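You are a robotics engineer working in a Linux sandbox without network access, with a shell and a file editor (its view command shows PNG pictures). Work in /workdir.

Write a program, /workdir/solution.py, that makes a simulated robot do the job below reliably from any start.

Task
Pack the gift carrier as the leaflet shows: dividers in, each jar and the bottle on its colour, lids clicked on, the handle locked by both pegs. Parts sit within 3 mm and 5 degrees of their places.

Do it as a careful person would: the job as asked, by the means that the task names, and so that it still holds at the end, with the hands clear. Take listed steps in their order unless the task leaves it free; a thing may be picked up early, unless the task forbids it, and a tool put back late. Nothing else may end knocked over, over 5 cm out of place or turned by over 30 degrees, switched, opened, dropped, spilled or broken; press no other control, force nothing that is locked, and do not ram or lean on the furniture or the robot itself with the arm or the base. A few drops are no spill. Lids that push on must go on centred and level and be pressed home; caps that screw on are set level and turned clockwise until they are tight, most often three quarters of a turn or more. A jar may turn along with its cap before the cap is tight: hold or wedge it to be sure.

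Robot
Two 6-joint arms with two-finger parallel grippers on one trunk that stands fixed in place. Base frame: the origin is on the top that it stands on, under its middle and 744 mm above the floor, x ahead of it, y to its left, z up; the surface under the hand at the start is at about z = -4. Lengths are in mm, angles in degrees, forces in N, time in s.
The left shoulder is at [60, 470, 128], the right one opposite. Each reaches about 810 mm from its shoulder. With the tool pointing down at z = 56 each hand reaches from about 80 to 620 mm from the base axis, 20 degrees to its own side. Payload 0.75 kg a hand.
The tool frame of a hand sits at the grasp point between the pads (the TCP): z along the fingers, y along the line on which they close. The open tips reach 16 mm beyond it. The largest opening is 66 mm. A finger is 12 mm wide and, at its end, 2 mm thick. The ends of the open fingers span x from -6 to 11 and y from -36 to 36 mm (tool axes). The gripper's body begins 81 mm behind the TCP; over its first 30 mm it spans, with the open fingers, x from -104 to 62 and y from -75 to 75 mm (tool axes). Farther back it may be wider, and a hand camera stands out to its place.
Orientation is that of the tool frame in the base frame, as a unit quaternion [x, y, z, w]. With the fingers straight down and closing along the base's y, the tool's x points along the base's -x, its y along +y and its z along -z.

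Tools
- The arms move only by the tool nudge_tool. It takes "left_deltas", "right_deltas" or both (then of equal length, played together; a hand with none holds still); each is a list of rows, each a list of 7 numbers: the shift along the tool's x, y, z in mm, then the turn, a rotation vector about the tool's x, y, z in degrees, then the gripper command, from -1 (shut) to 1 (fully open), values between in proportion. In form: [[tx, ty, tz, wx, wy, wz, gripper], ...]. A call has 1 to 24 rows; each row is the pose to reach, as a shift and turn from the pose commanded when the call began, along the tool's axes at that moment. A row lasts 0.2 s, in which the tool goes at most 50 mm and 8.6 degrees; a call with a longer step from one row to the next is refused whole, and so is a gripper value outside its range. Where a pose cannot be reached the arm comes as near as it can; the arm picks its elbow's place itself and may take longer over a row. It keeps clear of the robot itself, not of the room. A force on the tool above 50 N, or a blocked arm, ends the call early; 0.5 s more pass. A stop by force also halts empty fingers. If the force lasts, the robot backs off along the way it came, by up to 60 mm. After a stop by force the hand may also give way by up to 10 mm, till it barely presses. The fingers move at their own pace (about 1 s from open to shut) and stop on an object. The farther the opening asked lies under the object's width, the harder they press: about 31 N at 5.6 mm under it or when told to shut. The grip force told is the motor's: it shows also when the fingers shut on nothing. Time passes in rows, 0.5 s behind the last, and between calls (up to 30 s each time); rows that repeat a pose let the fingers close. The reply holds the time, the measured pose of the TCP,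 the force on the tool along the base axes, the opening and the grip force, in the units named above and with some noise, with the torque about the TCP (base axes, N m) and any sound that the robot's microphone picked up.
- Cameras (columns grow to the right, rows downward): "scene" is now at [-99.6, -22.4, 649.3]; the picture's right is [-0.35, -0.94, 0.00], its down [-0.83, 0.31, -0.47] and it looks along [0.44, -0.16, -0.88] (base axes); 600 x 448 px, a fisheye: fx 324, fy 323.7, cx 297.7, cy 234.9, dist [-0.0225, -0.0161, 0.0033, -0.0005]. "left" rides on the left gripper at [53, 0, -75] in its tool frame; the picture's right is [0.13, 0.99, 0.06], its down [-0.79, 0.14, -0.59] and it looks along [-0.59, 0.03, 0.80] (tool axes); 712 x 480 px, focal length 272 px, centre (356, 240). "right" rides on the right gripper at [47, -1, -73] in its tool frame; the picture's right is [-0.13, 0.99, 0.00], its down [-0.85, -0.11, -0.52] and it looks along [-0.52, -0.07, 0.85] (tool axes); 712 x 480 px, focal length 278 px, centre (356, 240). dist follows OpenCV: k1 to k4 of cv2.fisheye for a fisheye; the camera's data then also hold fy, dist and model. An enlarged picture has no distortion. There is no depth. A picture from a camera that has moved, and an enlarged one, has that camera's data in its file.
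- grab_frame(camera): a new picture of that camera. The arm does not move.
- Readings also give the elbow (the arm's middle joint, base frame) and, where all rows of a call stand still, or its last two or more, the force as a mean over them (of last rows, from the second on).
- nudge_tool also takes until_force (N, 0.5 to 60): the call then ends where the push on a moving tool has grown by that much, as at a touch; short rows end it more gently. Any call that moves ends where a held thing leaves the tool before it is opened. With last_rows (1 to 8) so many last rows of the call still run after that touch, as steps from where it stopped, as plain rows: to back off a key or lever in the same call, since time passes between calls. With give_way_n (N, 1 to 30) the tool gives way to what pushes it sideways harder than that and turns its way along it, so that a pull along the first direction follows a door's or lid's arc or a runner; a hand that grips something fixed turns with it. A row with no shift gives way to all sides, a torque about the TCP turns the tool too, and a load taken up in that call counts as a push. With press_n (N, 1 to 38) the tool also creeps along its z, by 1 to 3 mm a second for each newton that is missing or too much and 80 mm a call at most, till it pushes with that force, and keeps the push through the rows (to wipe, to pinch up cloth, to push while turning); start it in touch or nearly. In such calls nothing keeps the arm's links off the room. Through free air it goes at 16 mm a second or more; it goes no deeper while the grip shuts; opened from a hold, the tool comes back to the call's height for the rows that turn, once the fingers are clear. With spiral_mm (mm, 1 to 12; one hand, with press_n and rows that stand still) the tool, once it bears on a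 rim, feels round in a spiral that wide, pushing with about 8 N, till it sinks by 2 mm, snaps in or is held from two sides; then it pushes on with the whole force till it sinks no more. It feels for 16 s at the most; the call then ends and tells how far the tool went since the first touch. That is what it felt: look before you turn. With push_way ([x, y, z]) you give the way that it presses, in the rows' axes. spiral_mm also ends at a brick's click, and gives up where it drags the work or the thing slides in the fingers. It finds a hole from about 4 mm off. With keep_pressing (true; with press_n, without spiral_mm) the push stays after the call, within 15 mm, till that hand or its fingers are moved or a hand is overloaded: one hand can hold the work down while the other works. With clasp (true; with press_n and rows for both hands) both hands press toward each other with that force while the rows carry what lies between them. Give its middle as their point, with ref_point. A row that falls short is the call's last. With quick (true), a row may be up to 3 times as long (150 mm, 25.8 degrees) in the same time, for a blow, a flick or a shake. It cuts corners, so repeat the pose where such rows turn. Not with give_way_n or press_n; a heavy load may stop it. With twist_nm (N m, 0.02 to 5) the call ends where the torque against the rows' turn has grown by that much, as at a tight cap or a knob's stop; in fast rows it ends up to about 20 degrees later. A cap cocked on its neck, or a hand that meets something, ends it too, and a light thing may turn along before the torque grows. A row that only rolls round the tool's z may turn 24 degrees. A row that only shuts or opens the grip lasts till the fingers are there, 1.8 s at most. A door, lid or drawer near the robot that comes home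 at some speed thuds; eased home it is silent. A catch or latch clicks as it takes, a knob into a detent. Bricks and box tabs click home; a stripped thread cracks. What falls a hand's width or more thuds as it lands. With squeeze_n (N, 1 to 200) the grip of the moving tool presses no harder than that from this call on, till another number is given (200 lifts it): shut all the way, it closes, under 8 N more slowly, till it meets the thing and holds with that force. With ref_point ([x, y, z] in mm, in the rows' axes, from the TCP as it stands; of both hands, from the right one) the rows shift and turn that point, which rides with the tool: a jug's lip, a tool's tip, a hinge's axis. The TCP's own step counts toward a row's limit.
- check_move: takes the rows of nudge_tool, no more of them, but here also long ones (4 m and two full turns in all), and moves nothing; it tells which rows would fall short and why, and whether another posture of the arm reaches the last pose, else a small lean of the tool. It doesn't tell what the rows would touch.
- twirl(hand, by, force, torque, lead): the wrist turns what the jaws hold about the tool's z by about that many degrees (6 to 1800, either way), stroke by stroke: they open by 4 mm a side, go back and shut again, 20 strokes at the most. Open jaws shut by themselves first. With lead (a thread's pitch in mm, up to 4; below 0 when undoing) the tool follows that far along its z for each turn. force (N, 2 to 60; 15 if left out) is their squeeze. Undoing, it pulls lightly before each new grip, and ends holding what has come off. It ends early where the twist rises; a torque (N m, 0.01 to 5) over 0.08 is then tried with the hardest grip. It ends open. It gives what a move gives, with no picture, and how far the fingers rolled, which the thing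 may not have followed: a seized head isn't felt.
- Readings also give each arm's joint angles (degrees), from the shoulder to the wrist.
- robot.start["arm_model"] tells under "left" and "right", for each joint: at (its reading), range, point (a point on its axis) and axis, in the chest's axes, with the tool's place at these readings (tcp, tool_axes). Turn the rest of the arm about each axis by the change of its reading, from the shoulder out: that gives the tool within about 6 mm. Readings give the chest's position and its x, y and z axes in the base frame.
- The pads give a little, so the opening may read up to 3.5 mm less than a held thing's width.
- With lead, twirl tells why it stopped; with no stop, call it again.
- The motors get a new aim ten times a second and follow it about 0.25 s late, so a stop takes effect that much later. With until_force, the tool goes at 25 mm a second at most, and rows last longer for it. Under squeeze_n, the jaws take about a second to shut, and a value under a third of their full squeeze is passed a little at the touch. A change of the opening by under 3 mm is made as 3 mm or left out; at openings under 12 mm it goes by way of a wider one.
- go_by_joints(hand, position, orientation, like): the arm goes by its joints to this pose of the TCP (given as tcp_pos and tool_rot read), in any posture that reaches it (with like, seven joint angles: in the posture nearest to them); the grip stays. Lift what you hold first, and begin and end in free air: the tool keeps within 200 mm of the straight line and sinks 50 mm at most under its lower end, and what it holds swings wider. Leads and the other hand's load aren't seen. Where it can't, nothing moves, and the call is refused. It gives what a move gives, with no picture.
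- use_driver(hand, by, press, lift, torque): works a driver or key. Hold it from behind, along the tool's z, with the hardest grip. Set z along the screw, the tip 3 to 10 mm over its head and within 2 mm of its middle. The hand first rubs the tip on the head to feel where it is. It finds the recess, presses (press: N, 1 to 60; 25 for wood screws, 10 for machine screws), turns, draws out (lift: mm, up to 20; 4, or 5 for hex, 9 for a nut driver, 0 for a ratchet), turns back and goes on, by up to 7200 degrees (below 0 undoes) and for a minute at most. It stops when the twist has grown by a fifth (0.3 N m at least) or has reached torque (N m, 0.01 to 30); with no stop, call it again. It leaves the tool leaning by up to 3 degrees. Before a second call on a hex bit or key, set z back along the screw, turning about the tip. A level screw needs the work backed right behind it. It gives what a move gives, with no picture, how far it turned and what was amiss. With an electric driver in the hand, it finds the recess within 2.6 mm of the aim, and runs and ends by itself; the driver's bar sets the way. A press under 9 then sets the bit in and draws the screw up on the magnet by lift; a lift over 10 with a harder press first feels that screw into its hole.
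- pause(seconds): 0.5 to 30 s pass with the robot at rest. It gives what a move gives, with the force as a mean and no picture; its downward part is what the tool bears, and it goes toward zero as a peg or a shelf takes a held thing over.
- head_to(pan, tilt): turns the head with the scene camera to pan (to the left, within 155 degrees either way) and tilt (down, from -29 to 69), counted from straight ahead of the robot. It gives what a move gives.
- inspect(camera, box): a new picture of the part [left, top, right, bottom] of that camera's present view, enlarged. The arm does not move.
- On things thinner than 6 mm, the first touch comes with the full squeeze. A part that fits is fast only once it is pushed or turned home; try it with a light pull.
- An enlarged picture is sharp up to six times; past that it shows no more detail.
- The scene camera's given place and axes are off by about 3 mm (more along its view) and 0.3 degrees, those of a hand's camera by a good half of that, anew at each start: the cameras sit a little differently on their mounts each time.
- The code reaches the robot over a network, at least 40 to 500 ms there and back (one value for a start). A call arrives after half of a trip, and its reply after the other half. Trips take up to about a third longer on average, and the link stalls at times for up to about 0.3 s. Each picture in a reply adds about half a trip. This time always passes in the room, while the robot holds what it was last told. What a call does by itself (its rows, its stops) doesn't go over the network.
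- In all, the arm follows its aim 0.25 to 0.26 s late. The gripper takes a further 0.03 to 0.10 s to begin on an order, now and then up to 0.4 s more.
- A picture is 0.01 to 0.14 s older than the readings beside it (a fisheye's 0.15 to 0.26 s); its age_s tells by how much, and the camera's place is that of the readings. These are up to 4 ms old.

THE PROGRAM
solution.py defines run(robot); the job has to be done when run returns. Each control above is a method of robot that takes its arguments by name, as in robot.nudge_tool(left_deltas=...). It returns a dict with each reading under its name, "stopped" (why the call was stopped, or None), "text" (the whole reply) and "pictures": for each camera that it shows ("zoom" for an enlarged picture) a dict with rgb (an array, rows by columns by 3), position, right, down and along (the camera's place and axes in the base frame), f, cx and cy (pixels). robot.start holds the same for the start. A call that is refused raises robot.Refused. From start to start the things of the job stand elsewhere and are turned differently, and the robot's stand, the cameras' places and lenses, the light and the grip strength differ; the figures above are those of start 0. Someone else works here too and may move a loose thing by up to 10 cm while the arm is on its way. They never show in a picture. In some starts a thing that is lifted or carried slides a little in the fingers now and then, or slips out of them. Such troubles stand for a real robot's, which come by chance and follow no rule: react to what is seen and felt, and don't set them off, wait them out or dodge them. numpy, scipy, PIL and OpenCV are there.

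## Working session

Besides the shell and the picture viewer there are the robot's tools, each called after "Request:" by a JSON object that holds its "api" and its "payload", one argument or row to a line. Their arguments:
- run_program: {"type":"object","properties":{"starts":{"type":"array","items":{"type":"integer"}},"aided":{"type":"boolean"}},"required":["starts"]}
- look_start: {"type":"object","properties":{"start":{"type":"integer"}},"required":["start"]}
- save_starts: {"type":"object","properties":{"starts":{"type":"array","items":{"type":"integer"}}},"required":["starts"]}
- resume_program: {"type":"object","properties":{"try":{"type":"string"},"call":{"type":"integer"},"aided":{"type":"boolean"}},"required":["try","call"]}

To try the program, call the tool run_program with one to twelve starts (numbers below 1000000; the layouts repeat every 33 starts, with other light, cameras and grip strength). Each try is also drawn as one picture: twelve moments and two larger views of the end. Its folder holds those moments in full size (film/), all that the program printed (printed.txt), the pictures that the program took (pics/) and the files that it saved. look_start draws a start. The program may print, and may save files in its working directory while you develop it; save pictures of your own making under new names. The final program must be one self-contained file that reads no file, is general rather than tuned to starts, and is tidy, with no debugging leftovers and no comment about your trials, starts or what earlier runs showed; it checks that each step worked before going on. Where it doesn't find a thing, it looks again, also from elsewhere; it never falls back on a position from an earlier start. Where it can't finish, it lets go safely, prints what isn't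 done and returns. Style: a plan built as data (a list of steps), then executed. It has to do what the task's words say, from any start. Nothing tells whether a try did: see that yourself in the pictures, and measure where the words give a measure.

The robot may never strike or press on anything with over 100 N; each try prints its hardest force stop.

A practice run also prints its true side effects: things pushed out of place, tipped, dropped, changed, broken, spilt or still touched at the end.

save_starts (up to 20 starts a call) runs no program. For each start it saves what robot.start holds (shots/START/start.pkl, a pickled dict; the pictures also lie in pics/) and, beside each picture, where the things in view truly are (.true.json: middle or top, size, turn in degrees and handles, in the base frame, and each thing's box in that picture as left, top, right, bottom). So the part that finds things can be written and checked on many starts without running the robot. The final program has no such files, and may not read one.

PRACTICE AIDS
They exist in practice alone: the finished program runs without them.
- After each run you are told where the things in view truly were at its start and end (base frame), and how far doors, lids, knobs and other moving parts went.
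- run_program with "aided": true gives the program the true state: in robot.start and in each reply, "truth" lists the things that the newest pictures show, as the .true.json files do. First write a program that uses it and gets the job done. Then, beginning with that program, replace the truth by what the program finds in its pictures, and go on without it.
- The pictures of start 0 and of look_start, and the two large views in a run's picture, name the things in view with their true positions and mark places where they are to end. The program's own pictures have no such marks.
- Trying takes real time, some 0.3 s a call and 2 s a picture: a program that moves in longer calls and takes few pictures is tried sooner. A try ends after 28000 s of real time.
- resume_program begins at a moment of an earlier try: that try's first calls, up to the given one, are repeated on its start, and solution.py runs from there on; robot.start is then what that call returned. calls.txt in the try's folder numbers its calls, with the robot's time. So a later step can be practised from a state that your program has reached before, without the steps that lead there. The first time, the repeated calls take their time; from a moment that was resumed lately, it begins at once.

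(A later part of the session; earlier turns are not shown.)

```bash
cd /workdir && cat src/f_scene.py src/e_arm.py
```

```text
# ---------------------------------------------------------------- what is on the table

# For each kind: how many there are, the turn after which it looks the same, the steps in which turns are
# tried, its attitude when it has toppled, and its hue, leeway in hue and least chroma.
Kind = namedtuple("Kind", "number period step toppled hue leeway chroma")
KINDS = {
    "handle": Kind(1, 180, 2.5, rx(90), 32, 25, 0.4),
    "long divider": Kind(1, 180, 3, rx(90), 43, 25, 0.25),
    "short divider": Kind(2, 180, 4, rx(90), 43, 25, 0.25),
    "bottle": Kind(1, 15, 7.5, rx(90), -143, 35, 0.3),
    "jar": Kind(5, 15, 7.5, rx(90), 0, 180, 0.2),
    "lid": Kind(5, 15, 15, rx(90), 58, 30, 0.0),
    "peg": Kind(2, 360, 15, ry(-90), -2, 24, 0.2),
}
UPRIGHT = np.eye(3)
ASKEW = [rx(a) for a in (20, 45, 68, 112)] + [ry(b) @ rx(a) for a, b in ((0, 12), (90, 8), (90, 18), (70, 12))]
SURE = 0.55


class Scene:
    """The things on the table, and the cameras that tell where they are."""

    def __init__(self, robot, arms):
        self.robot, self.arms = robot, arms
        self.level, self.scale, self.white = 0.0, 1.0, np.zeros(3)
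        self.things = [Thing("stand", SHAPES["stand"], np.eye(4))]
        self.carrier, self.doubted = None, set()
        robot.head_to(pan=0, tilt=64)
        self.fisheye = robot.grab_frame(camera="scene")["pictures"]["scene"]
        self.head = Frame(shift(*self.fisheye["position"]))

    def new(self, kind, T):
        return Thing(kind, SHAPES[kind].scaled(self.scale), T)

    def all(self, *kinds):
        return [thing for thing in self.things if thing.kind in kinds]

    def loose(self, *kinds):
        return [thing for thing in self.all(*(kinds or KINDS)) if thing.parent is None]

    def group(self, frame):
        """A thing and all that rides on it."""
        return [thing for thing in self.things if frame in thing.chain()]

    def forget(self, thing):
        self.things = [other for other in self.things if thing not in other.chain()]

    def lacking(self):
        return [kind for kind, spec in KINDS.items() if len(self.all(kind)) < spec.number]

    def zoom(self, points):
        """An enlarged picture of these points from the scene camera."""
        lens = self.fisheye
        c = apply(inv(camera_pose(lens)), points)
        across = np.hypot(c[:, :1], c[:, 1:2]) + 1e-9
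        angle = np.arctan2(across, c[:, 2:])
        angle *= np.polyval([*lens["dist"][::-1], 1], angle ** 2)
        uv = (lens["cx"], lens["cy"]) + angle * c[:, :2] / across * (lens["f"], lens["fy"])
        box = np.clip([uv.min(0) - 3, uv.max(0) + 3], 0, lens["rgb"].shape[1::-1]).astype(int)
        picture = self.robot.inspect(camera="scene", box=box.ravel().tolist())["pictures"]["zoom"]
        view = View(picture, Frame(inv(shift(*lens["position"])) @ camera_pose(picture), self.head))
        view.cover([block for arm in self.arms for block in arm.blocks()], 4)
        return view

    def zoom_on(self, things, margin=0):
        corners = np.vstack([apply(thing.W, thing.shape.corners()) for thing in things])
        return self.zoom(np.vstack([corners + (margin * x, margin * y, 0) for x, y in SQUARE]))

    def overview(self):
        return [self.zoom(patch(xs, ys, [0])) for xs in ((-130, 200), (180, 640))
                for ys in ((-560, -170), (-190, 190), (170, 560))]

    def tint(self, views, thing, points):
        """Hue and chroma at some points of a thing."""
        colour = colour_at(views, thing, points, self.things)
        if colour is None:
            return 0.0, -1.0
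        r, g, b = colour - self.white
        warm, green = r - (g + b) / 2, 0.866 * (g - b)
        return np.arctan2(green, warm) / RAD, np.hypot(green, warm)

    @staticmethod
    def resting(thing, reach, height):
        """The covariance, along its own axes, of a thing that may have slid on what it rests on."""
        half = norm(np.ptp(thing.shape.bounds(), axis=0)) / 2
        axes = block_diag(*[thing.W[:3, :3]] * 2)
        turn = 0.1 if len(thing.shape.drums) and abs(thing.W[2, 2]) > 0.9 else 75 * reach / half
        if thing.fallen:
            return axes.T @ spread(reach + 2, reach + 2, 5, 5, 5, turn) @ axes
        return axes.T @ spread(reach, reach, height, 0.05, 0.05, turn) @ axes

    def refit(self, views, thing, reach=2.0, height=0.3):
        """Fit a thing that rests on something. Gives how well it fits and how much of it is seen."""
        prior = self.resting(thing, reach, height)
        views = [view for view in views if view.shows(view.project(apply(thing.W, thing.shape.points))).any()]
        if not views:
            return 0.0, 0.0
        share = fit(views, [thing], {thing: prior}, self.things)[1][thing][0]
        eye = apply(inv(thing.W), views[0].frame.W[:3, 3])
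        facing = (~thing.shape.hides(eye, thing.shape.edges(eye)[0], -0.25)).sum()
        seen = np.vstack([visible_edges(view, thing, self.things)[0] for view in views])
        return share, len(np.unique(seen.round(1), axis=0)) / facing

    def clashes(self, thing):
        """Whether a thing would stand inside a known one."""
        middle = thing.shape.bounds().mean(0)
        points = apply(thing.W, np.vstack([thing.shape.points, middle]))
        return any(other.shape.distance(apply(inv(other.W), points)).min() < -2.2
                   for other in self.things if other.kind != "rack")

    def candidates(self, chart, kind, lies, fallen=False):
        """Things of a kind, each with a merit, that the chart shows lying in one of these ways (attitude, height)."""
        spec, shape, found = KINDS[kind], SHAPES[kind].scaled(self.scale), []
        rests = [T for R, height in lies
                 for T in turned(spec.period if R is UPRIGHT else 360, spec.step, shape.laid(R, height))]
        for score, T in chart.sweep(shape, rests, 5 * spec.number + 5 * len(lies) + 3):
            thing = Thing(kind, shape, T)
            thing.fallen = fallen
            share, seen = self.refit(chart.views, thing, height=2.0 if "divider" in kind else 0.5)
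            thing.hue, chroma = self.tint(chart.views, thing, shape.paint)
            gleams = kind == "lid" and 0 <= chroma < 0.35 and score > 0.6
            coloured = gleams or abs(wrap(thing.hue - spec.hue)) <= spec.leeway and chroma > max(spec.chroma, 0.15)
            if share > SURE and seen > 0.3 and coloured:
                found.append((share * min(seen + 0.2, 1) ** 0.3 + 0.5 * score, thing))
        return found

    def admit(self, chart, candidates):
        """Add the best of these things, as far as any of their kind are missing."""
        for merit, thing in sorted(candidates, key=lambda entry: -entry[0]):
            if merit > 0.85 and thing.kind in self.lacking() and not self.clashes(thing):
                thing.fallen |= lean(thing.T) > 30
                self.things.append(thing)
                chart.erase(thing)

    def gone(self, views, things, least):
        """Those of the things that the views ought to show in their places, but do not."""
        missed = []
        for thing in things:
            before = thing.T
            share, seen = self.refit(views, thing)
            thing.T = before
            if seen > 0.3 and share < least:
                missed.append(thing)
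        return missed

    def find_lacking(self, views, toppled=True):
        """Look for missing things that stand on the table, or also for those that lie toppled on it."""
        chart = Chart(views, self.level)
        for thing in self.things:
            chart.erase(thing)
        for kind in self.lacking():
            lies = [(UPRIGHT, 3 if "divider" in kind else 0)] + [(KINDS[kind].toppled, 0)] * toppled
            self.admit(chart, self.candidates(chart, kind, lies))

    def find_askew(self, views):
        """Look for missing things that lie on others or lean against them."""
        chart = Chart(views, self.level)
        for thing in self.things:
            if thing.kind in ("stand", "leaflet"):
                chart.erase(thing)
            else:
                chart.erase_edges(thing, self.things)
        for kind in self.lacking():
            lies = [*itertools.product((UPRIGHT, KINDS[kind].toppled), (14, 44, 72)), *((R, 2) for R in ASKEW)]
            self.admit(chart, self.candidates(chart, kind, lies, fallen=True))

    def update(self, views):
        """Forget the loose things that are no longer in their places, and look for all that are missing."""
        for thing in self.gone(views, self.loose(), SURE):
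            self.forget(thing)
        for find in (self.find_lacking, self.find_askew):
            if self.lacking():
                find(views)

    def follow_carrier(self, views):
        """Find the carrier anew, wherever it may have been put."""
        carrier, before = self.carrier, self.carrier.T
        if self.refit(views, carrier, 5, 0.05)[0] > SURE:
            return
        for _, T in Chart(views, self.level).sweep(carrier.shape, turned(180, 3), 8, step=4):
            carrier.T = pose(rz(heading(before) + wrap(heading(T) - heading(before), 180)), T[:3, 3])
            if self.refit(views, carrier, 4, 0.05)[0] > SURE:
                return
        carrier.T = before
        raise Setback("the carrier is not to be seen")

    def add_best(self, views, things):
        shares = [self.refit(views, thing)[0] for thing in things]
        if max(shares, default=0) < 0.5:
            return None
        self.things.append(things[int(np.argmax(shares))])
        return self.things[-1]

    def find_carrier(self, views):
        """Find the carrier and a first measure of the kit's size."""
        chart = Chart(views, self.level)
        hits = [(*hit, k) for k in (0.92, 0.96, 1.0, 1.04, 1.08)
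                for hit in chart.sweep(SHAPES["carrier"].scaled(k), turned(180, 3), 1, step=4)]
        _, T, self.scale = max(hits, key=lambda hit: hit[0], default=(0, np.eye(4), 1))
        carrier = self.new("carrier", T)
        for reach in (12, 3):
            share = fit(views, [carrier], {carrier: spread(reach, reach, reach, 0, 0, 1)})[1][carrier][0]
        if share < SURE:
            raise Setback("the carrier is not to be seen")
        larger = (chart.eye[2] - self.level) / (chart.eye[2] - carrier.T[2, 3])
        self.scale *= larger
        self.carrier = self.new("carrier", pose(rz(heading(carrier.T)),
                                                chart.eye + larger * (carrier.T[:3, 3] - chart.eye)))
        self.things.append(self.carrier)
        self.find_leaflet(chart)

    def find_leaflet(self, chart):
        """The leaflet is to be kept clear of, and its paper tells what white looks like."""
        card, found = SHAPES["leaflet"], []
        for score, T in chart.sweep(card, turned(70, 1.5, pose(rz(-35))), 150):
            leaflet = Thing("leaflet", card, T)
            fifths = [colour_at(chart.views, leaflet, points) for line in (card.paint, card.paint * (-2, 1, 0))
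                      for points in np.array_split(line, 5)]
            if 60 < T[0, 3] - self.carrier.T[0, 3] < 380 and all(colour is not None for colour in fifths):
                paper, table = np.min(fifths, axis=1).reshape(2, 5).mean(1)
                found.append((score + (paper - table) / 2, leaflet))
        found.sort(key=lambda entry: -entry[0])
        leaflet = self.add_best(chart.views, [leaflet for _, leaflet in found[:10]])
        if leaflet:
            self.size_leaflet(chart.views, leaflet)
            self.white = colour_at(chart.views, leaflet, card.paint)

    @staticmethod
    def size_leaflet(views, leaflet):
        """Make the leaflet as wide as the stretch between the two edges of its paper."""
        ys, zs = np.arange(-400, 400, 2), range(6, 120, 4)
        face = apply(leaflet.W, [(z * CARD_SLOPE, y, z) for y in ys for z in zs])
        light = np.max([view.sample(view.project(face)).min(1) * view.shows(view.project(face)) for view in views], 0)
        light = ndimage.grey_closing(np.log(light + 12).reshape(len(ys), -1), (5, 1))
        step = np.clip(np.roll(light, -3, axis=0) - np.roll(light, 3, axis=0), -0.5, 0.5).mean(1)
        edges = (step - step[:, None]) * (abs(ys[:, None] - ys - 420) < 45)
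        left, right = ys[list(np.unravel_index(edges.argmax(), edges.shape))]
        leaflet.T = leaflet.T @ shift(y=(left + right) / 2)
        leaflet.shape = leaflet.shape.scaled((left - right) / 420)

    def find_rack(self, views):
        self.add_best(views, [self.new("rack", shift(z=self.level - divider.T[2, 3]) @ divider.T @ shift(y=y))
                              for divider in self.all("long divider", "short divider")
                              for y in np.array([-40, 0, 40]) * self.scale])

    def calibrate(self, looks, views):
        """From looks at the carrier (arm, joints, camera as seen, its covariance): the errors of
        the arms' readings and camera mounts, the table's height and the kit's size."""
        sigma = np.array([5, 5, 8, 1, 0.02] + 2 * [0.7, 0.7, 0.7, 2, 2, 2] + 2 * [2, 2, 2.5, 0.2, 0.2, 0.2]
                         + 2 * [1.5, 1.5, 1.5, 0.25, 0.25, 0.01])

        def parts(u):
            x, errors = u * sigma, {}
            for arm, offsets, mount, foot in zip(self.arms, *x[5:].reshape(3, 2, 6)):
                base = shift(*shoulder(arm.side))
                errors[arm] = offsets, arm.told_mount @ twist(mount), base @ twist(foot) @ inv(base)
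            return self.carrier.T @ pose(rz(x[3]), x[:3]), 1 + x[4], errors

        def misses(u):
            carrier, larger, errors = parts(u)
            rows = [u]
            for arm, q, camera, covariance in looks:
                offsets, mount, footing = errors[arm]
                model = footing @ forward(arm.side, q + offsets) @ mount
                miss = between(carrier @ pose(camera[:3, :3], larger * camera[:3, 3]), model)
                root = np.linalg.cholesky(covariance + spread(0.2, 0.2, 0.2, 0.06, 0.06, 0.06))
                rows.append(np.linalg.solve(root, miss))
            return np.concatenate(rows)

        rough = least_squares(misses, 0 * sigma, method="lm").x
        self.carrier.T, larger, errors = parts(least_squares(misses, rough, loss="soft_l1", f_scale=2.0).x)
        self.scale, self.level = self.scale * larger, self.carrier.T[2, 3]
        self.carrier.shape = SHAPES["carrier"].scaled(self.scale)
        for arm in self.arms:
            arm.offsets, arm.camera.T, arm.footing = errors[arm]
            arm.drop_fix()
        fit(views, [self.carrier], {self.head: spread(4, 4, 5, 0.35, 0.35, 0.35)})
        for leaflet in self.all("leaflet"):
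            leaflet.T[2, 3] = self.level
            self.refit(views, leaflet, 5)

    def clearance(self, poses, points, ignore=(), enough=25.0, table=True):
        """For each pose: how near the points that ride with it come to the table or to a thing."""
        poses = np.asarray(poses)
        world = points @ poses[:, :3, :3].transpose(0, 2, 1) + poses[:, None, :3, 3]
        gap = np.minimum(world[..., 2] - (self.level if table else -np.inf), enough)
        for thing in self.things:
            if not any(frame in ignore for frame in thing.chain()):
                corners = apply(thing.W, thing.shape.corners())
                low, high = corners.min(0) - enough, corners.max(0) + enough
                near = (world[..., 0] > low[0]) & (world[..., 1] > low[1]) & (world < high).all(-1)
                gap[near] = np.minimum(gap[near], thing.shape.distance(apply(inv(thing.W), world[near])))
        return gap.min(1)


# ---------------------------------------------------------------- moving a soft arm

OPEN = 66.0
STIFFNESS = np.array([85, 265, 240, 57, 110, 25]) * RAD


class Setback(Exception):
    """Something did not go as planned; the step may be tried again."""


class Arm:
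    """One arm. Its motors rest off their aims by a sag and a friction play, which are learnt as it
    moves; its readings are off by errors that are found from the hand camera's pictures."""

    def __init__(self, robot, side):
        self.robot, self.side = robot, side
        self.home = pose(down(), (330, 440 if side == "left" else -500, 280))
        self.offsets, self.footing, self.fix = np.zeros(6), np.eye(4), np.eye(4)
        self.tool = Frame(np.eye(4))
        self.pads = Frame(shift(*PAD), self.tool)
        self.held, self.hold, self.opening, self.sounds = None, None, OPEN, ""
        self.pushing = np.zeros(6)
        self.play, self.doubt = np.zeros(12), spread(*[0.15] * 6, *[0.06] * 6)
        self.read(robot.start)
        self.aim = self.tool.T.copy()
        self.told_mount = inv(self.aim) @ camera_pose(robot.start["pictures"][side])
        self.camera = Frame(self.told_mount.copy(), self.tool)

    def read(self, reply):
        self.gap = reply[self.side + "_finger_gap"]
        self.sounds += str(reply.get("heard") or "")
        turn = Rotation.from_quat(reply[self.side + "_tool_rot"]).as_matrix()
        self.stand_at(pose(turn, reply[self.side + "_tcp_pos"]))

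    def stand_at(self, reading):
        self.q = inverse(self.side, reading)
        self.tool.T = self.fix @ self.model()

    def model(self):
        return self.footing @ forward(self.side, self.q + self.offsets)

    def keep_fix(self):
        """Take the tool's frame, as pictures have just placed it, as right for this neighbourhood."""
        self.fix = rigid(self.tool.T @ inv(self.model()))

    def drop_fix(self):
        self.fix, self.tool.T = np.eye(4), self.model()

    def joints(self, T):
        return inverse(self.side, inv(self.fix @ self.footing) @ T) - self.offsets

    def lag(self, q, ways):
        """How far the aims lie from the joints when these last moved in the given ways."""
        load = gravity(self.side, q)
        sag = -load * (0, 0.17, 0.1, 0.8, 0.6, 0)
        friction = np.array([0.15, 0.15 + 0.1 * abs(load[1]), 0.1 + 0.08 * abs(load[2]), 0.1, 0.14, 0.15])
        return sag + self.play[:6] + ways * (friction + self.play[6:])

    def learn(self, ways):
        moved = np.eye(6)[abs(ways) == 1]
        H = np.hstack([moved, moved * ways])
        back = moved @ inv(jacobian(self.side, self.q))
        noise = back @ spread(0.3, 0.3, 0.3, 0.15, 0.15, 0.15) @ back.T + 0.04 ** 2 * np.eye(len(H))
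        gain = self.doubt @ H.T @ inv(H @ self.doubt @ H.T + noise)
        surprise = inverse(self.side, self.aim) - self.q - self.lag(self.q, ways)
        self.play += gain @ moved @ np.clip(surprise, -0.6, 0.6)
        self.doubt -= gain @ H @ self.doubt

    def send(self, aims):
        """Command these poses, one a row."""
        rows = [T for A, B in zip([self.aim, *aims], aims) for T in straight(A, B, 48, 8.3)]
        for first in range(0, len(rows), 24):
            part = rows[first:first + 24]
            deltas = [[*between(self.aim, T).tolist(), 2 * self.opening / OPEN - 1] for T in part]
            self.order(self.robot.nudge_tool, part[-1], **{self.side + "_deltas": deltas})

    def order(self, control, aim, **arguments):
        """Make a call that moves the arm, and keep track of the pose that it commands."""
        try:
            reply = control(**arguments)
        except self.robot.Refused as refusal:
            raise Setback(f"the {self.side} arm refused a move: {refusal}") from refusal
        self.read(reply)
        self.aim = rigid(aim)
        if reply["stopped"]:
            self.aim = forward(self.side, self.q)
            raise Setback(f"the {self.side} arm was stopped: {reply['stopped']}")

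    def move(self, poses, push=(0, 0, 0), free=True):
        """Lead the tool through these poses, and end with a push (N) on what it touches."""
        path = self.joints(np.array(poses))
        ways = np.clip(np.diff([self.q, *path], axis=0) * len(path) / 0.06, -1, 1)
        torque = 1e-3 * jacobian(self.side, path[-1])[:3].T @ push / RAD
        beyond = np.linspace(self.pushing, torque / STIFFNESS, len(path) + 1)[1:]
        self.pushing = beyond[-1]
        far = min(norm(poses[-1][:3, 3] - self.tool.T[:3, 3]) + 3 * abs(path[-1] - self.q).max(), 250)
        self.doubt += spread(*[0.02 + 0.0005 * far] * 6, *[0.008] * 6)
        self.send([forward(self.side, q + self.lag(q, way) + more) for q, way, more in zip(path, ways, beyond)])
        if free:
            self.learn(ways[-1])

    def glide(self, T, step=6.0, free=True):
        self.move(straight(self.tool.T, T, step, 2.5), free=free)

    def settle(self, T, within, step=6.0, tries=4):
        """Glide to a pose and correct till the tool is that near it, sideways."""
        for _ in range(tries):
            self.glide(T, step)
            miss, turn = self.tool.T[:3, 3] - T[:3, 3], rotvec(self.tool.T @ inv(T))
            if norm([*miss * (1, 1, 0.5), *turn * (0.5, 0.5, 1)]) < within:
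                break

    def relax(self):
        """Stay, and push on nothing."""
        self.move([self.tool.T] * 2, free=False)

    def fingers(self, opening):
        self.opening = float(np.clip(opening, 0, OPEN))
        self.send([self.aim] * 2)
        self.doubt += spread(0, 0.08, 0.06, 0.05, 0.08, 0, *[0] * 6)

    def go_home_by_joints(self):
        """A move to a pose given outright, after which the commanded pose is known exactly."""
        self.order(self.robot.go_by_joints, self.home, hand=self.side, position=self.home[:3, 3].tolist(),
                   orientation=Rotation.from_matrix(self.home[:3, :3]).as_quat().tolist())

    def points(self):
        """Points on the hand and on what it holds, along the tool's axes."""
        points = [hand_points(max(self.gap, self.opening))]
        if self.held:
            points.append(apply(inv(self.tool.T) @ self.held.W, self.held.shape.points[::2]))
        return np.vstack(points)

    def blocks(self):
        """Convex blocks, in the world, that cover the arm."""
        _, points, _ = linkage(self.side, self.q + self.offsets)
        cube = patch(*[(-34, 34)] * 3)
        limbs = [np.vstack([cube + points[i], cube + points[i + 1]]) for i in (1, 2)]
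        return [apply(self.tool.T, block) for block in hand_blocks(self.gap)] + limbs

    def view(self):
        picture = self.robot.grab_frame(camera=self.side)["pictures"][self.side]
        self.stand_at(camera_pose(picture) @ inv(self.told_mount))
        view = View(picture, self.camera)
        view.cover(self.blocks()[:2], 5)
        return view
```

```bash
cd /workdir && cat src/g_ways.py src/d_kin.py
```

```text
# ---------------------------------------------------------------- choosing holds and ways

# For each kind: its width between the pads, where the finger tips may hold it (x, z), how far it goes into
# its seat, the way out of the seat along its own axes, and how far off it may be where it goes in.
Part = namedtuple("Part", "width holds depth out play")
PARTS = {
    "long divider": Part(8, [(0, 18), (-12, 18), (12, 18)], 34, EZ, 0.5),
    "short divider": Part(8, [(-20, 18), (20, 18), (-32, 18), (32, 18)], 34, EZ, 0.5),
    "jar": Part(44, [(0, 37.5)], 34, EZ, 2.0),
    "bottle": Part(44, [(0, 44)], 34, EZ, 2.0),
    "lid": Part(45, [(0, 4)], 11.5, EZ, 0.6),
    "handle": Part(24, [(0, 113), (-30, 113), (30, 113)], 36, EZ, 0.6),
    "peg": Part(16, [(-11, 3)], 20.6, -EX, 0.8),
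}
TILTS = (0, 12, -12, 24, -24, 36, -36, 48, -48)
TIP = PAD + 4 * EZ
ROOM_TO_TAKE, ROOM_TO_LEAVE, ROOM_IN_NOTCH = 12.0, 7.0, 5.0

# A hold: the tool's pose in the part's frame, the width between the pads, and how much wider they may open.
Hold = namedtuple("Hold", "cost T width room")
# A carry: the like poses of a hold in which a thing is taken and is left, and where it is left.
Carry = namedtuple("Carry", "cost arm thing hold taken left place")


def toppled(thing):
    return lean(thing.W) > 30


def upright_holds(kind, scale):
    part = PARTS[kind]
    for (x, z), tilt, yaw in itertools.product(part.holds, TILTS, (0, 180) if kind == "peg" else (0,)):
        height = z * scale + 4 * np.cos(tilt * RAD) + 5.5 * abs(np.sin(tilt * RAD))
        pads = pose(down(yaw, tilt), (x * scale, 0, height))
        yield Hold((tilt / 30) ** 2 / 2 + abs(x) / 50, pads @ shift(*-PAD), part.width * scale, ROOM_TO_TAKE)


def toppled_holds(kind, scale):
    """Slanting holds, with which a quarter turn round the pads stands a part up, and square ones to shift it."""
    flat = [down(90, 90) @ rz(90) @ ry(tilt) for tilt in (0, 25, -25)]
    tips = {
        "long divider": [(down(90, 45), (0, -1.2, 23.5), 50.4, ROOM_IN_NOTCH),
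                         *((R, (x, 0.3, 17), 34, ROOM_TO_TAKE) for R in flat for x in (0, -55, 55))],
        "short divider": [*((down(90, 48), (x, -1, 0), 55.7, ROOM_IN_NOTCH) for x in (-32.6, 32.6)),
                          *((R, (x, 0.3, 17), 34, ROOM_TO_TAKE) for R in flat for x in (-20, 20, -45, 45))],
        "handle": [*((down(90, 45), (x, 6, 58), 6, ROOM_TO_TAKE) for x in (-109, 109)),
                   *((R, (x, 5, 119), 13, ROOM_TO_TAKE) for R in flat for x in (0, -50, 50))],
        "jar": [(down(0, tilt), (9, 0, 26), 44, ROOM_TO_TAKE) for tilt in (36, 45, 54, 72, 90, 110)],
        "bottle": [(down(0, tilt), (9, 0, 32), 44, ROOM_TO_TAKE) for tilt in (36, 45, 54, 72, 90, 110)],
        "lid": [(down(0, tilt), (3, 0, z), 45, ROOM_TO_TAKE) for tilt, z in ((45, 6), (90, 7), (135, 9))],
        "peg": [(down(0, -tilt), (-13, 0, 6.5), 16, ROOM_TO_TAKE) for tilt in (45, 75)],
    }
    for (R, tip, width, room), roll in itertools.product(tips[kind], (0, 180)):
        yield Hold(0, pose(R @ rz(roll), np.multiply(tip, scale)) @ shift(*-TIP), width * scale, room)


def opening_at(scene, hold, T):
    """How wide the fingers open to take a part at T: in the carrier there is less room."""
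    cramped = scene.carrier.shape.distance(apply(inv(scene.carrier.W), [T[:3, 3]]))[0] < 5
    return min(hold.width + hold.room, hold.width + ROOM_TO_LEAVE if cramped else OPEN)


def reach_cost(scene, arm, thing, hold, T, seated=False, ignore=()):
    """The cost of the best of the like poses of a hold on a part at T, and that pose.
    The hand comes down from above, and at a seat it goes the last stroke the way the part goes in."""
    part = PARTS[thing.kind]
    back = T[:3, :3] @ part.out * (part.depth + 12) if seated else 45 * EZ
    way = np.array([shift(*back * s) for s in (0, 0.3, 1)] + [shift(*back + z * EZ) for z in (30, 70, 110)])
    grips = np.array(turned(360, KINDS[thing.kind].period, hold.T))
    poses = way @ (T @ grips)[:, None]
    cost = hold.cost + strain(arm.side, arm.joints(poses[:, [0, 3]]), 6).mean(1)
    able = np.flatnonzero(np.isfinite(cost))
    if len(able):
        points = hand_points(opening_at(scene, hold, T))
        gaps = scene.clearance(poses[able].reshape(-1, 4, 4), points, [thing, *ignore]).reshape(len(able), -1)
        cost[able] += np.where(gaps.min(1) > 0.6, (10 / np.maximum(gaps, 0.6)) @ (0.5, 0.5, 0.5, 1, 1, 1), np.inf)
    return cost.min(), grips[cost.argmin()]


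def reach_costs(scene, thing, T, seated=False, ignore=()):
    """Cost, pose, arm and hold, for each arm and each hold of a part at T."""
    holds = (toppled_holds if toppled(thing) else upright_holds)(thing.kind, scene.scale)
    return [(*reach_cost(scene, arm, thing, hold, T, seated, ignore), arm, hold)
            for arm, hold in itertools.product(scene.arms, holds)]


def cheapest(carries):
    return min(carries, key=lambda carry: carry.cost, default=Carry(np.inf, *[None] * 6))


def best_carry(thing, starts, ends, place=None):
    return cheapest(Carry(take + leave, arm, thing, hold, taken, left, place)
                    for (take, taken, arm, hold), (leave, left, _, _) in zip(starts, ends))


def free_places(scene, thing, near, room, number=3, attitude=UPRIGHT, height=0.0):
    """Poses on the table, not far from a point, where the part would have most room."""
    period = KINDS[thing.kind].period if attitude is UPRIGHT else 360
    rests = np.array(turned(period, 45, thing.shape.laid(attitude, height)))
    footprint = apply(inv(rests[0]), apply(rests[0], thing.shape.points[::4]) * (1, 1, 0) + 5 * EZ)
    places = []
    for x, y in itertools.product(range(60, 500, 30), range(-390, 400, 30)):
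        poses = shift(x, y, scene.level) @ rests
        gaps = scene.clearance(poses, footprint, [thing], room, table=False)
        good = gaps > max(15, 0.6 * gaps.max())
        if good.any():
            places.append((gaps[good].mean() - 0.06 * norm((x, y) - np.array(near)), (x, y), poses[good]))
    chosen = {}
    for _, spot, poses in sorted(places, key=lambda place: -place[0]):
        if len(chosen) < number and all(norm(np.subtract(spot, other)) > 70 for other in chosen):
            chosen[spot] = poses
    return [T for poses in chosen.values() for T in poses]


def carry_upright(scene, thing, ignore):
    """The best carry that stands a toppled part up, or that lays it where this is easier.
    The fingers reach below a short divider, so that it is let go a little above the table."""
    near, height = thing.W[:2, 3], 6 if thing.kind == "short divider" else 0
    starts = reach_costs(scene, thing, thing.W, False, ignore)
    stands = [(reach_costs(scene, thing, place), place)
              for place in free_places(scene, thing, near, 60, 5, UPRIGHT, height)]
    options = [best_carry(thing, starts, *stand) for stand in stands]
    if cheapest(options).cost > 30:
        for place in free_places(scene, thing, near, 60, 5, KINDS[thing.kind].toppled):
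            stop = reach_costs(scene, thing, place)
            first = best_carry(thing, starts, stop, place)
            second = cheapest(best_carry(thing, stop, *stand) for stand in stands)
            options.append(first._replace(cost=max(first.cost, second.cost) + 8))
    return cheapest(options)


def carry_toward(scene, thing, seat, ignore=()):
    """The best carry to a seat, or to a place on the table from where a new hold gets there."""
    if toppled(thing):
        return carry_upright(scene, thing, ignore)
    starts, ends = reach_costs(scene, thing, thing.W, False, ignore), reach_costs(scene, thing, seat, True, ignore)
    options = [best_carry(thing, starts, ends)]
    if options[0].cost > 22 and all(np.isfinite([entry[0] for entry in costs]).any() for costs in (starts, ends)):
        for place in free_places(scene, thing, (140, 0), 45):
            stop = reach_costs(scene, thing, place)
            first = best_carry(thing, starts, stop, place)
            options.append(first._replace(cost=max(first.cost, best_carry(thing, stop, ends).cost) + 8))
    return cheapest(options)


def plan_carry(scene, thing, seat):
    """The next carry that helps to get a part to its seat; it may be of a neighbour that is in the way."""
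    options = [carry_toward(scene, thing, seat)]
    for other in scene.loose("handle", "bottle", "jar", "lid", "peg"):
        near = other.shape.distance(apply(inv(other.W), [thing.W[:3, 3], seat[:3, 3]])).min() < 150
        if options[0].cost > 28 and near and other is not thing and not toppled(other):
            eased = carry_toward(scene, thing, seat, [other]).cost + 18
            if eased < options[0].cost:
                starts = reach_costs(scene, other, other.W)
                for place in free_places(scene, other, other.W[:2, 3], 130):
                    aside = best_carry(other, starts, reach_costs(scene, other, place), place)
                    options.append(aside._replace(cost=eased + 0.1 * aside.cost))
    return cheapest(options)


def within_reach(arm, T):
    """The pose, shifted toward or away from the shoulder as little as is needed to reach it."""
    away = unit((T[:3, 3] - HAND * T[:3, 2] - shoulder(arm.side))[:2])
    nearby = (shift(*d * away) @ T for d in sorted(range(-120, 130, 8), key=abs))
    return next((P for P in nearby if np.isfinite(strain(arm.side, arm.joints(P)))), T)


def swing(arm, A, B, inward):
    """Poses from A to B round the shoulder, drawn inward halfway, turning the way the wrist can."""
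    a, b, centre = arm.joints(A), arm.joints(B), shoulder(arm.side)
    turn = (b[0] - b[5]) - (a[0] - a[5])
    turn += rotvec(B[:3, :3] @ (rz(turn) @ A[:3, :3]).T)[2]
    rest = rotvec((rz(turn) @ A[:3, :3]).T @ B[:3, :3])
    ends = [complex(*(T[:2, 3] - centre[:2])) for T in (A, B)]
    bearings, radii = np.angle(ends), np.abs(ends)
    length = norm([np.ptp(bearings) * radii.max(), np.ptp(radii) + 3 * abs(inward), A[2, 3] - B[2, 3]])
    poses = []
    for s in np.linspace(0, 1, int(max(length / 26, abs(turn) / 7, norm(rest) / 5)) + 2):
        radius = radii @ (1 - s, s) - inward * np.sin(np.pi * s)
        at = radius * np.exp(1j * bearings @ (1 - s, s)) + complex(*centre[:2])
        height = (1 - s) * A[2, 3] + s * B[2, 3]
        poses.append(pose(rz(s * turn) @ A[:3, :3] @ rot(s * rest), (at.real, at.imag, height)))
    return poses


def route(scene, arm, B):
    """The lowest clear way from where the tool is to B: up, across and down."""
    A, points, ignore = arm.tool.T, arm.points(), [arm.tool]
    hang = -min((points @ T[2, :3]).min() for T in (A, B))
    lowest = scene.level + hang + (35 if arm.held else 115)
    for room, height, inward in itertools.product((16, 8), np.arange(lowest, 340, 15), (0, 70, -70, 150)):
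        C, D = (within_reach(arm, shift(z=height - T[2, 3]) @ T) if T[2, 3] < height else T for T in (A, B))
        up, across, drop = straight(A, C, 14), swing(arm, C, D, inward), straight(D, B, 14)
        across[1:-1] = [within_reach(arm, T) for T in across[1:-1]]
        if (np.isfinite(strain(arm.side, arm.joints(np.array(across[1:])))).all()
                and scene.clearance(across, points, ignore, room).min() >= room
                and scene.clearance(up + drop, points, ignore, 2).min() > 0):
            return up + across[1:] + drop[:-1] + straight(([D] + drop)[-2], B, 7)
    raise Setback(f"the {arm.side} hand finds no clear way")


def viewpoints(scene, arm, number):
    """Postures, as unlike as can be, from which the hand's camera sees the whole carrier."""
    centre = scene.carrier.W[:3, 3]
    ahead = unit((centre - shoulder(arm.side)) * (1, 1, 0))
    corners = apply(scene.carrier.W, scene.carrier.shape.corners())
    poses = []
    for yaw, tilt, back, aside, height in itertools.product(range(0, 360, 20), (-25, 0, 25, 40), (0, 50, 100, 160, 230),
                                                            (-130, -60, 0, 60, 130), (165, 215)):
        T = pose(down(yaw, tilt), centre - back * ahead + aside * np.cross(EZ, ahead) + height * EZ)
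        c = apply(inv(T @ arm.camera.T), corners)
        across, downward = (c[:, :2] / np.maximum(c[:, 2:], 1)).T
        if abs(across).max() < 1.0 and -0.8 < downward.min() and downward.mean() < -0.2:
            poses.append(T)
    poses = np.array(poses)
    poses = poses[(strain(arm.side, arm.joints(poses), 6) < 2.5) & (scene.clearance(poses, hand_points(OPEN)) > 24)]
    joints = arm.joints(poses) * (2, 1.5, 1, 1.5, 1, 1)
    chosen = [int(joints[:, 5].argmin())]
    while len(chosen) < number:
        chosen.append(int(norm(joints[:, None] - joints[chosen], axis=2).min(1).argmax()))
    return poses[sorted(chosen, key=lambda i: joints[i, 5])]


def lookouts(scene, arm):
    """Poses from which the hand's camera looks over its side of the table."""
    poses = []
    for bearing, far in ((0, 300), (35, 430), (40, 250), (70, 430), (85, 250)):
        yaw = -bearing * SIDES[arm.side]
        poses.append(pose(down(yaw, -5), shoulder(arm.side) + rz(yaw) @ (far, 0, 100)))
    return [T for T in poses if scene.clearance([T], hand_points(OPEN))[0] > 24]


# ---------------------------------------------------------------- the arms' kinematics

SIDES = {"left": 1, "right": -1}
UPPER, CRANK, FORE, HAND = 300.0, 60.0, 300.0, 199.7


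def shoulder(side):
    return np.array([60.0, 470.0 * SIDES[side], 128.0])


def linkage(side, q):
    """Tool pose, and a point on each joint's axis and its direction."""
    waist = rz(q[0])
    upper = waist @ ry(q[1])
    fore = upper @ ry(q[2]) @ rz(q[3])
    hand = fore @ ry(q[4]) @ rz(q[5])
    base = shoulder(side)
    elbow = base + upper @ [CRANK, 0, UPPER]
    wrist = elbow + FORE * fore[:, 2]
    return (pose(hand, wrist + HAND * hand[:, 2]), np.array([base, base, elbow, wrist, wrist, wrist]),
            np.array([EZ, waist[:, 1], waist[:, 1], fore[:, 2], fore[:, 1], hand[:, 2]]))


def forward(side, q):
    return linkage(side, q)[0]


def inverse(side, T):
    """Joint angles, elbow up, for one tool pose or many."""
    w = T[..., :3, 3] - HAND * T[..., :3, 2] - shoulder(side)
    a, d, bend = np.hypot(CRANK, UPPER), norm(w, axis=-1), np.arctan2(CRANK, UPPER)
    q0 = np.arctan2(w[..., 1], w[..., 0])
    q1 = (np.arctan2(np.hypot(w[..., 0], w[..., 1]), w[..., 2]) - bend
          - np.arccos(np.clip((a * a + d * d - FORE ** 2) / (2 * a * d), -1, 1)))
    q2 = np.pi + bend - np.arccos(np.clip((a * a + FORE ** 2 - d * d) / (2 * a * FORE), -1, 1))
    y = np.stack([-np.sin(q0), np.cos(q0), 0 * q0], -1)
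    z = np.stack([np.cos(q0) * np.sin(q1 + q2), np.sin(q0) * np.sin(q1 + q2), np.cos(q1 + q2)], -1)
    M = np.stack([np.cross(y, z), y, z], -2) @ T[..., :3, :3]
    return np.stack([q0, q1, q2, np.arctan2(M[..., 1, 2], M[..., 0, 2]),
                     np.arccos(np.clip(M[..., 2, 2], -1, 1)), np.arctan2(M[..., 2, 1], -M[..., 2, 0])], -1) / RAD


def jacobian(side, q):
    """Shift and turn of the tool, along the base's axes, for one degree of each joint."""
    T, points, axes = linkage(side, q)
    return np.vstack([np.cross(axes, T[:3, 3] - points).T * RAD, axes.T])


def gravity(side, q):
    """Rough torque of the arm's own weight on each joint (N m)."""
    _, points, axes = linkage(side, q)
    torque = np.zeros(6)
    for weight, centre, joints in ((8, (points[1] + points[2]) / 2, 2), (7, (points[2] + points[3]) / 2, 3),
                                   (9, points[3] + 80 * axes[5], 6)):
        torque[:joints] += 1e-3 * weight * (np.cross(EZ, centre - points) * axes).sum(1)[:joints]
    return torque


def strain(side, q, spare=0.0):
    """A cost of postures: small where they are easy, infinite where a joint has less than spare to go."""
    waist, upper, elbow, roll, pitch, last = np.moveaxis(q, -1, 0)
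    beyond_foot = SIDES[side] * np.sin(waist * RAD) * upper
    possible = np.min([elbow - 23, 170 - elbow, 72 - abs(upper), 82 - abs(roll), pitch - 13, 124 - pitch,
                       170 - abs(last), 165 - abs(waist), 16 - beyond_foot], axis=0) > spare
    cost = ((np.maximum(60 - elbow, 0) / 22) ** 2 + (np.maximum(35 - pitch, 0) / 15) ** 2
            + (roll / 60) ** 2 + (last / 150) ** 2)
    return np.where(possible, cost, np.inf)


def down(yaw=0.0, tilt=0.0):
    """The tool pointing down and, by tilt, toward the direction yaw."""
    return rz(yaw) @ ry(180 - tilt)


# The gripper along the tool's axes. A finger is given by sections: z, then its span in x and in y.
PAD = np.array([3.0, 0.0, 12.0])
FINGER = np.array([(16, -2.5, 8.5, 0, 2.5), (0, -8, 13, 0, 9), (-20, -15, 19, 1, 17.5),
                   (-40, -22, 30, 4, 30), (-52, -25, 32, 4, 35), (-66, -25, 32, 4, 35)])
BODY = np.array([((-22, -75, -101), (33, 75, -72)), ((20, -14, -98), (66, 14, -66)),
                 ((-116, -24, -140), (-38, 24, -92)), ((-40, -26, -225), (26, 26, -84))])


def finger_sections(gap, levels):
    x0, x1, y0, y1 = (np.interp(-np.array(levels), -FINGER[:, 0], column) for column in FINGER.T[1:])
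    ring = [(x, y + gap / 2, levels) for x in (x0, (x0 + x1) / 2, x1) for y in (y0, y1)]
    points = np.transpose(ring, (0, 2, 1)).reshape(-1, 3)
    return [points, points * (1, -1, 1)]


def hand_blocks(gap):
    """The corners of convex blocks that make up the gripper."""
    return finger_sections(gap, FINGER[:, 0]) + [patch(*box.T) for box in BODY]


def hand_points(gap):
    """Points on the gripper; those on its body lie a little outside it."""
    points = finger_sections(gap, np.array([16, 10, 3, -5, -14, -25, -38, -52, -66.0]))
    for low, high in BODY[:3] + [[-3], [3]]:
        xs, ys = (np.linspace(a, b, int((b - a) / 18) + 2) for a, b in zip(low[:2], high[:2]))
        points += [patch(xs, ys, [high[2]]), patch(xs[[0, -1]], ys[::2], [low[2]])]
    return np.vstack(points + [patch((-45, 0, 45), (-35, 0, 35), (-135, -170, -205, -240))])
```

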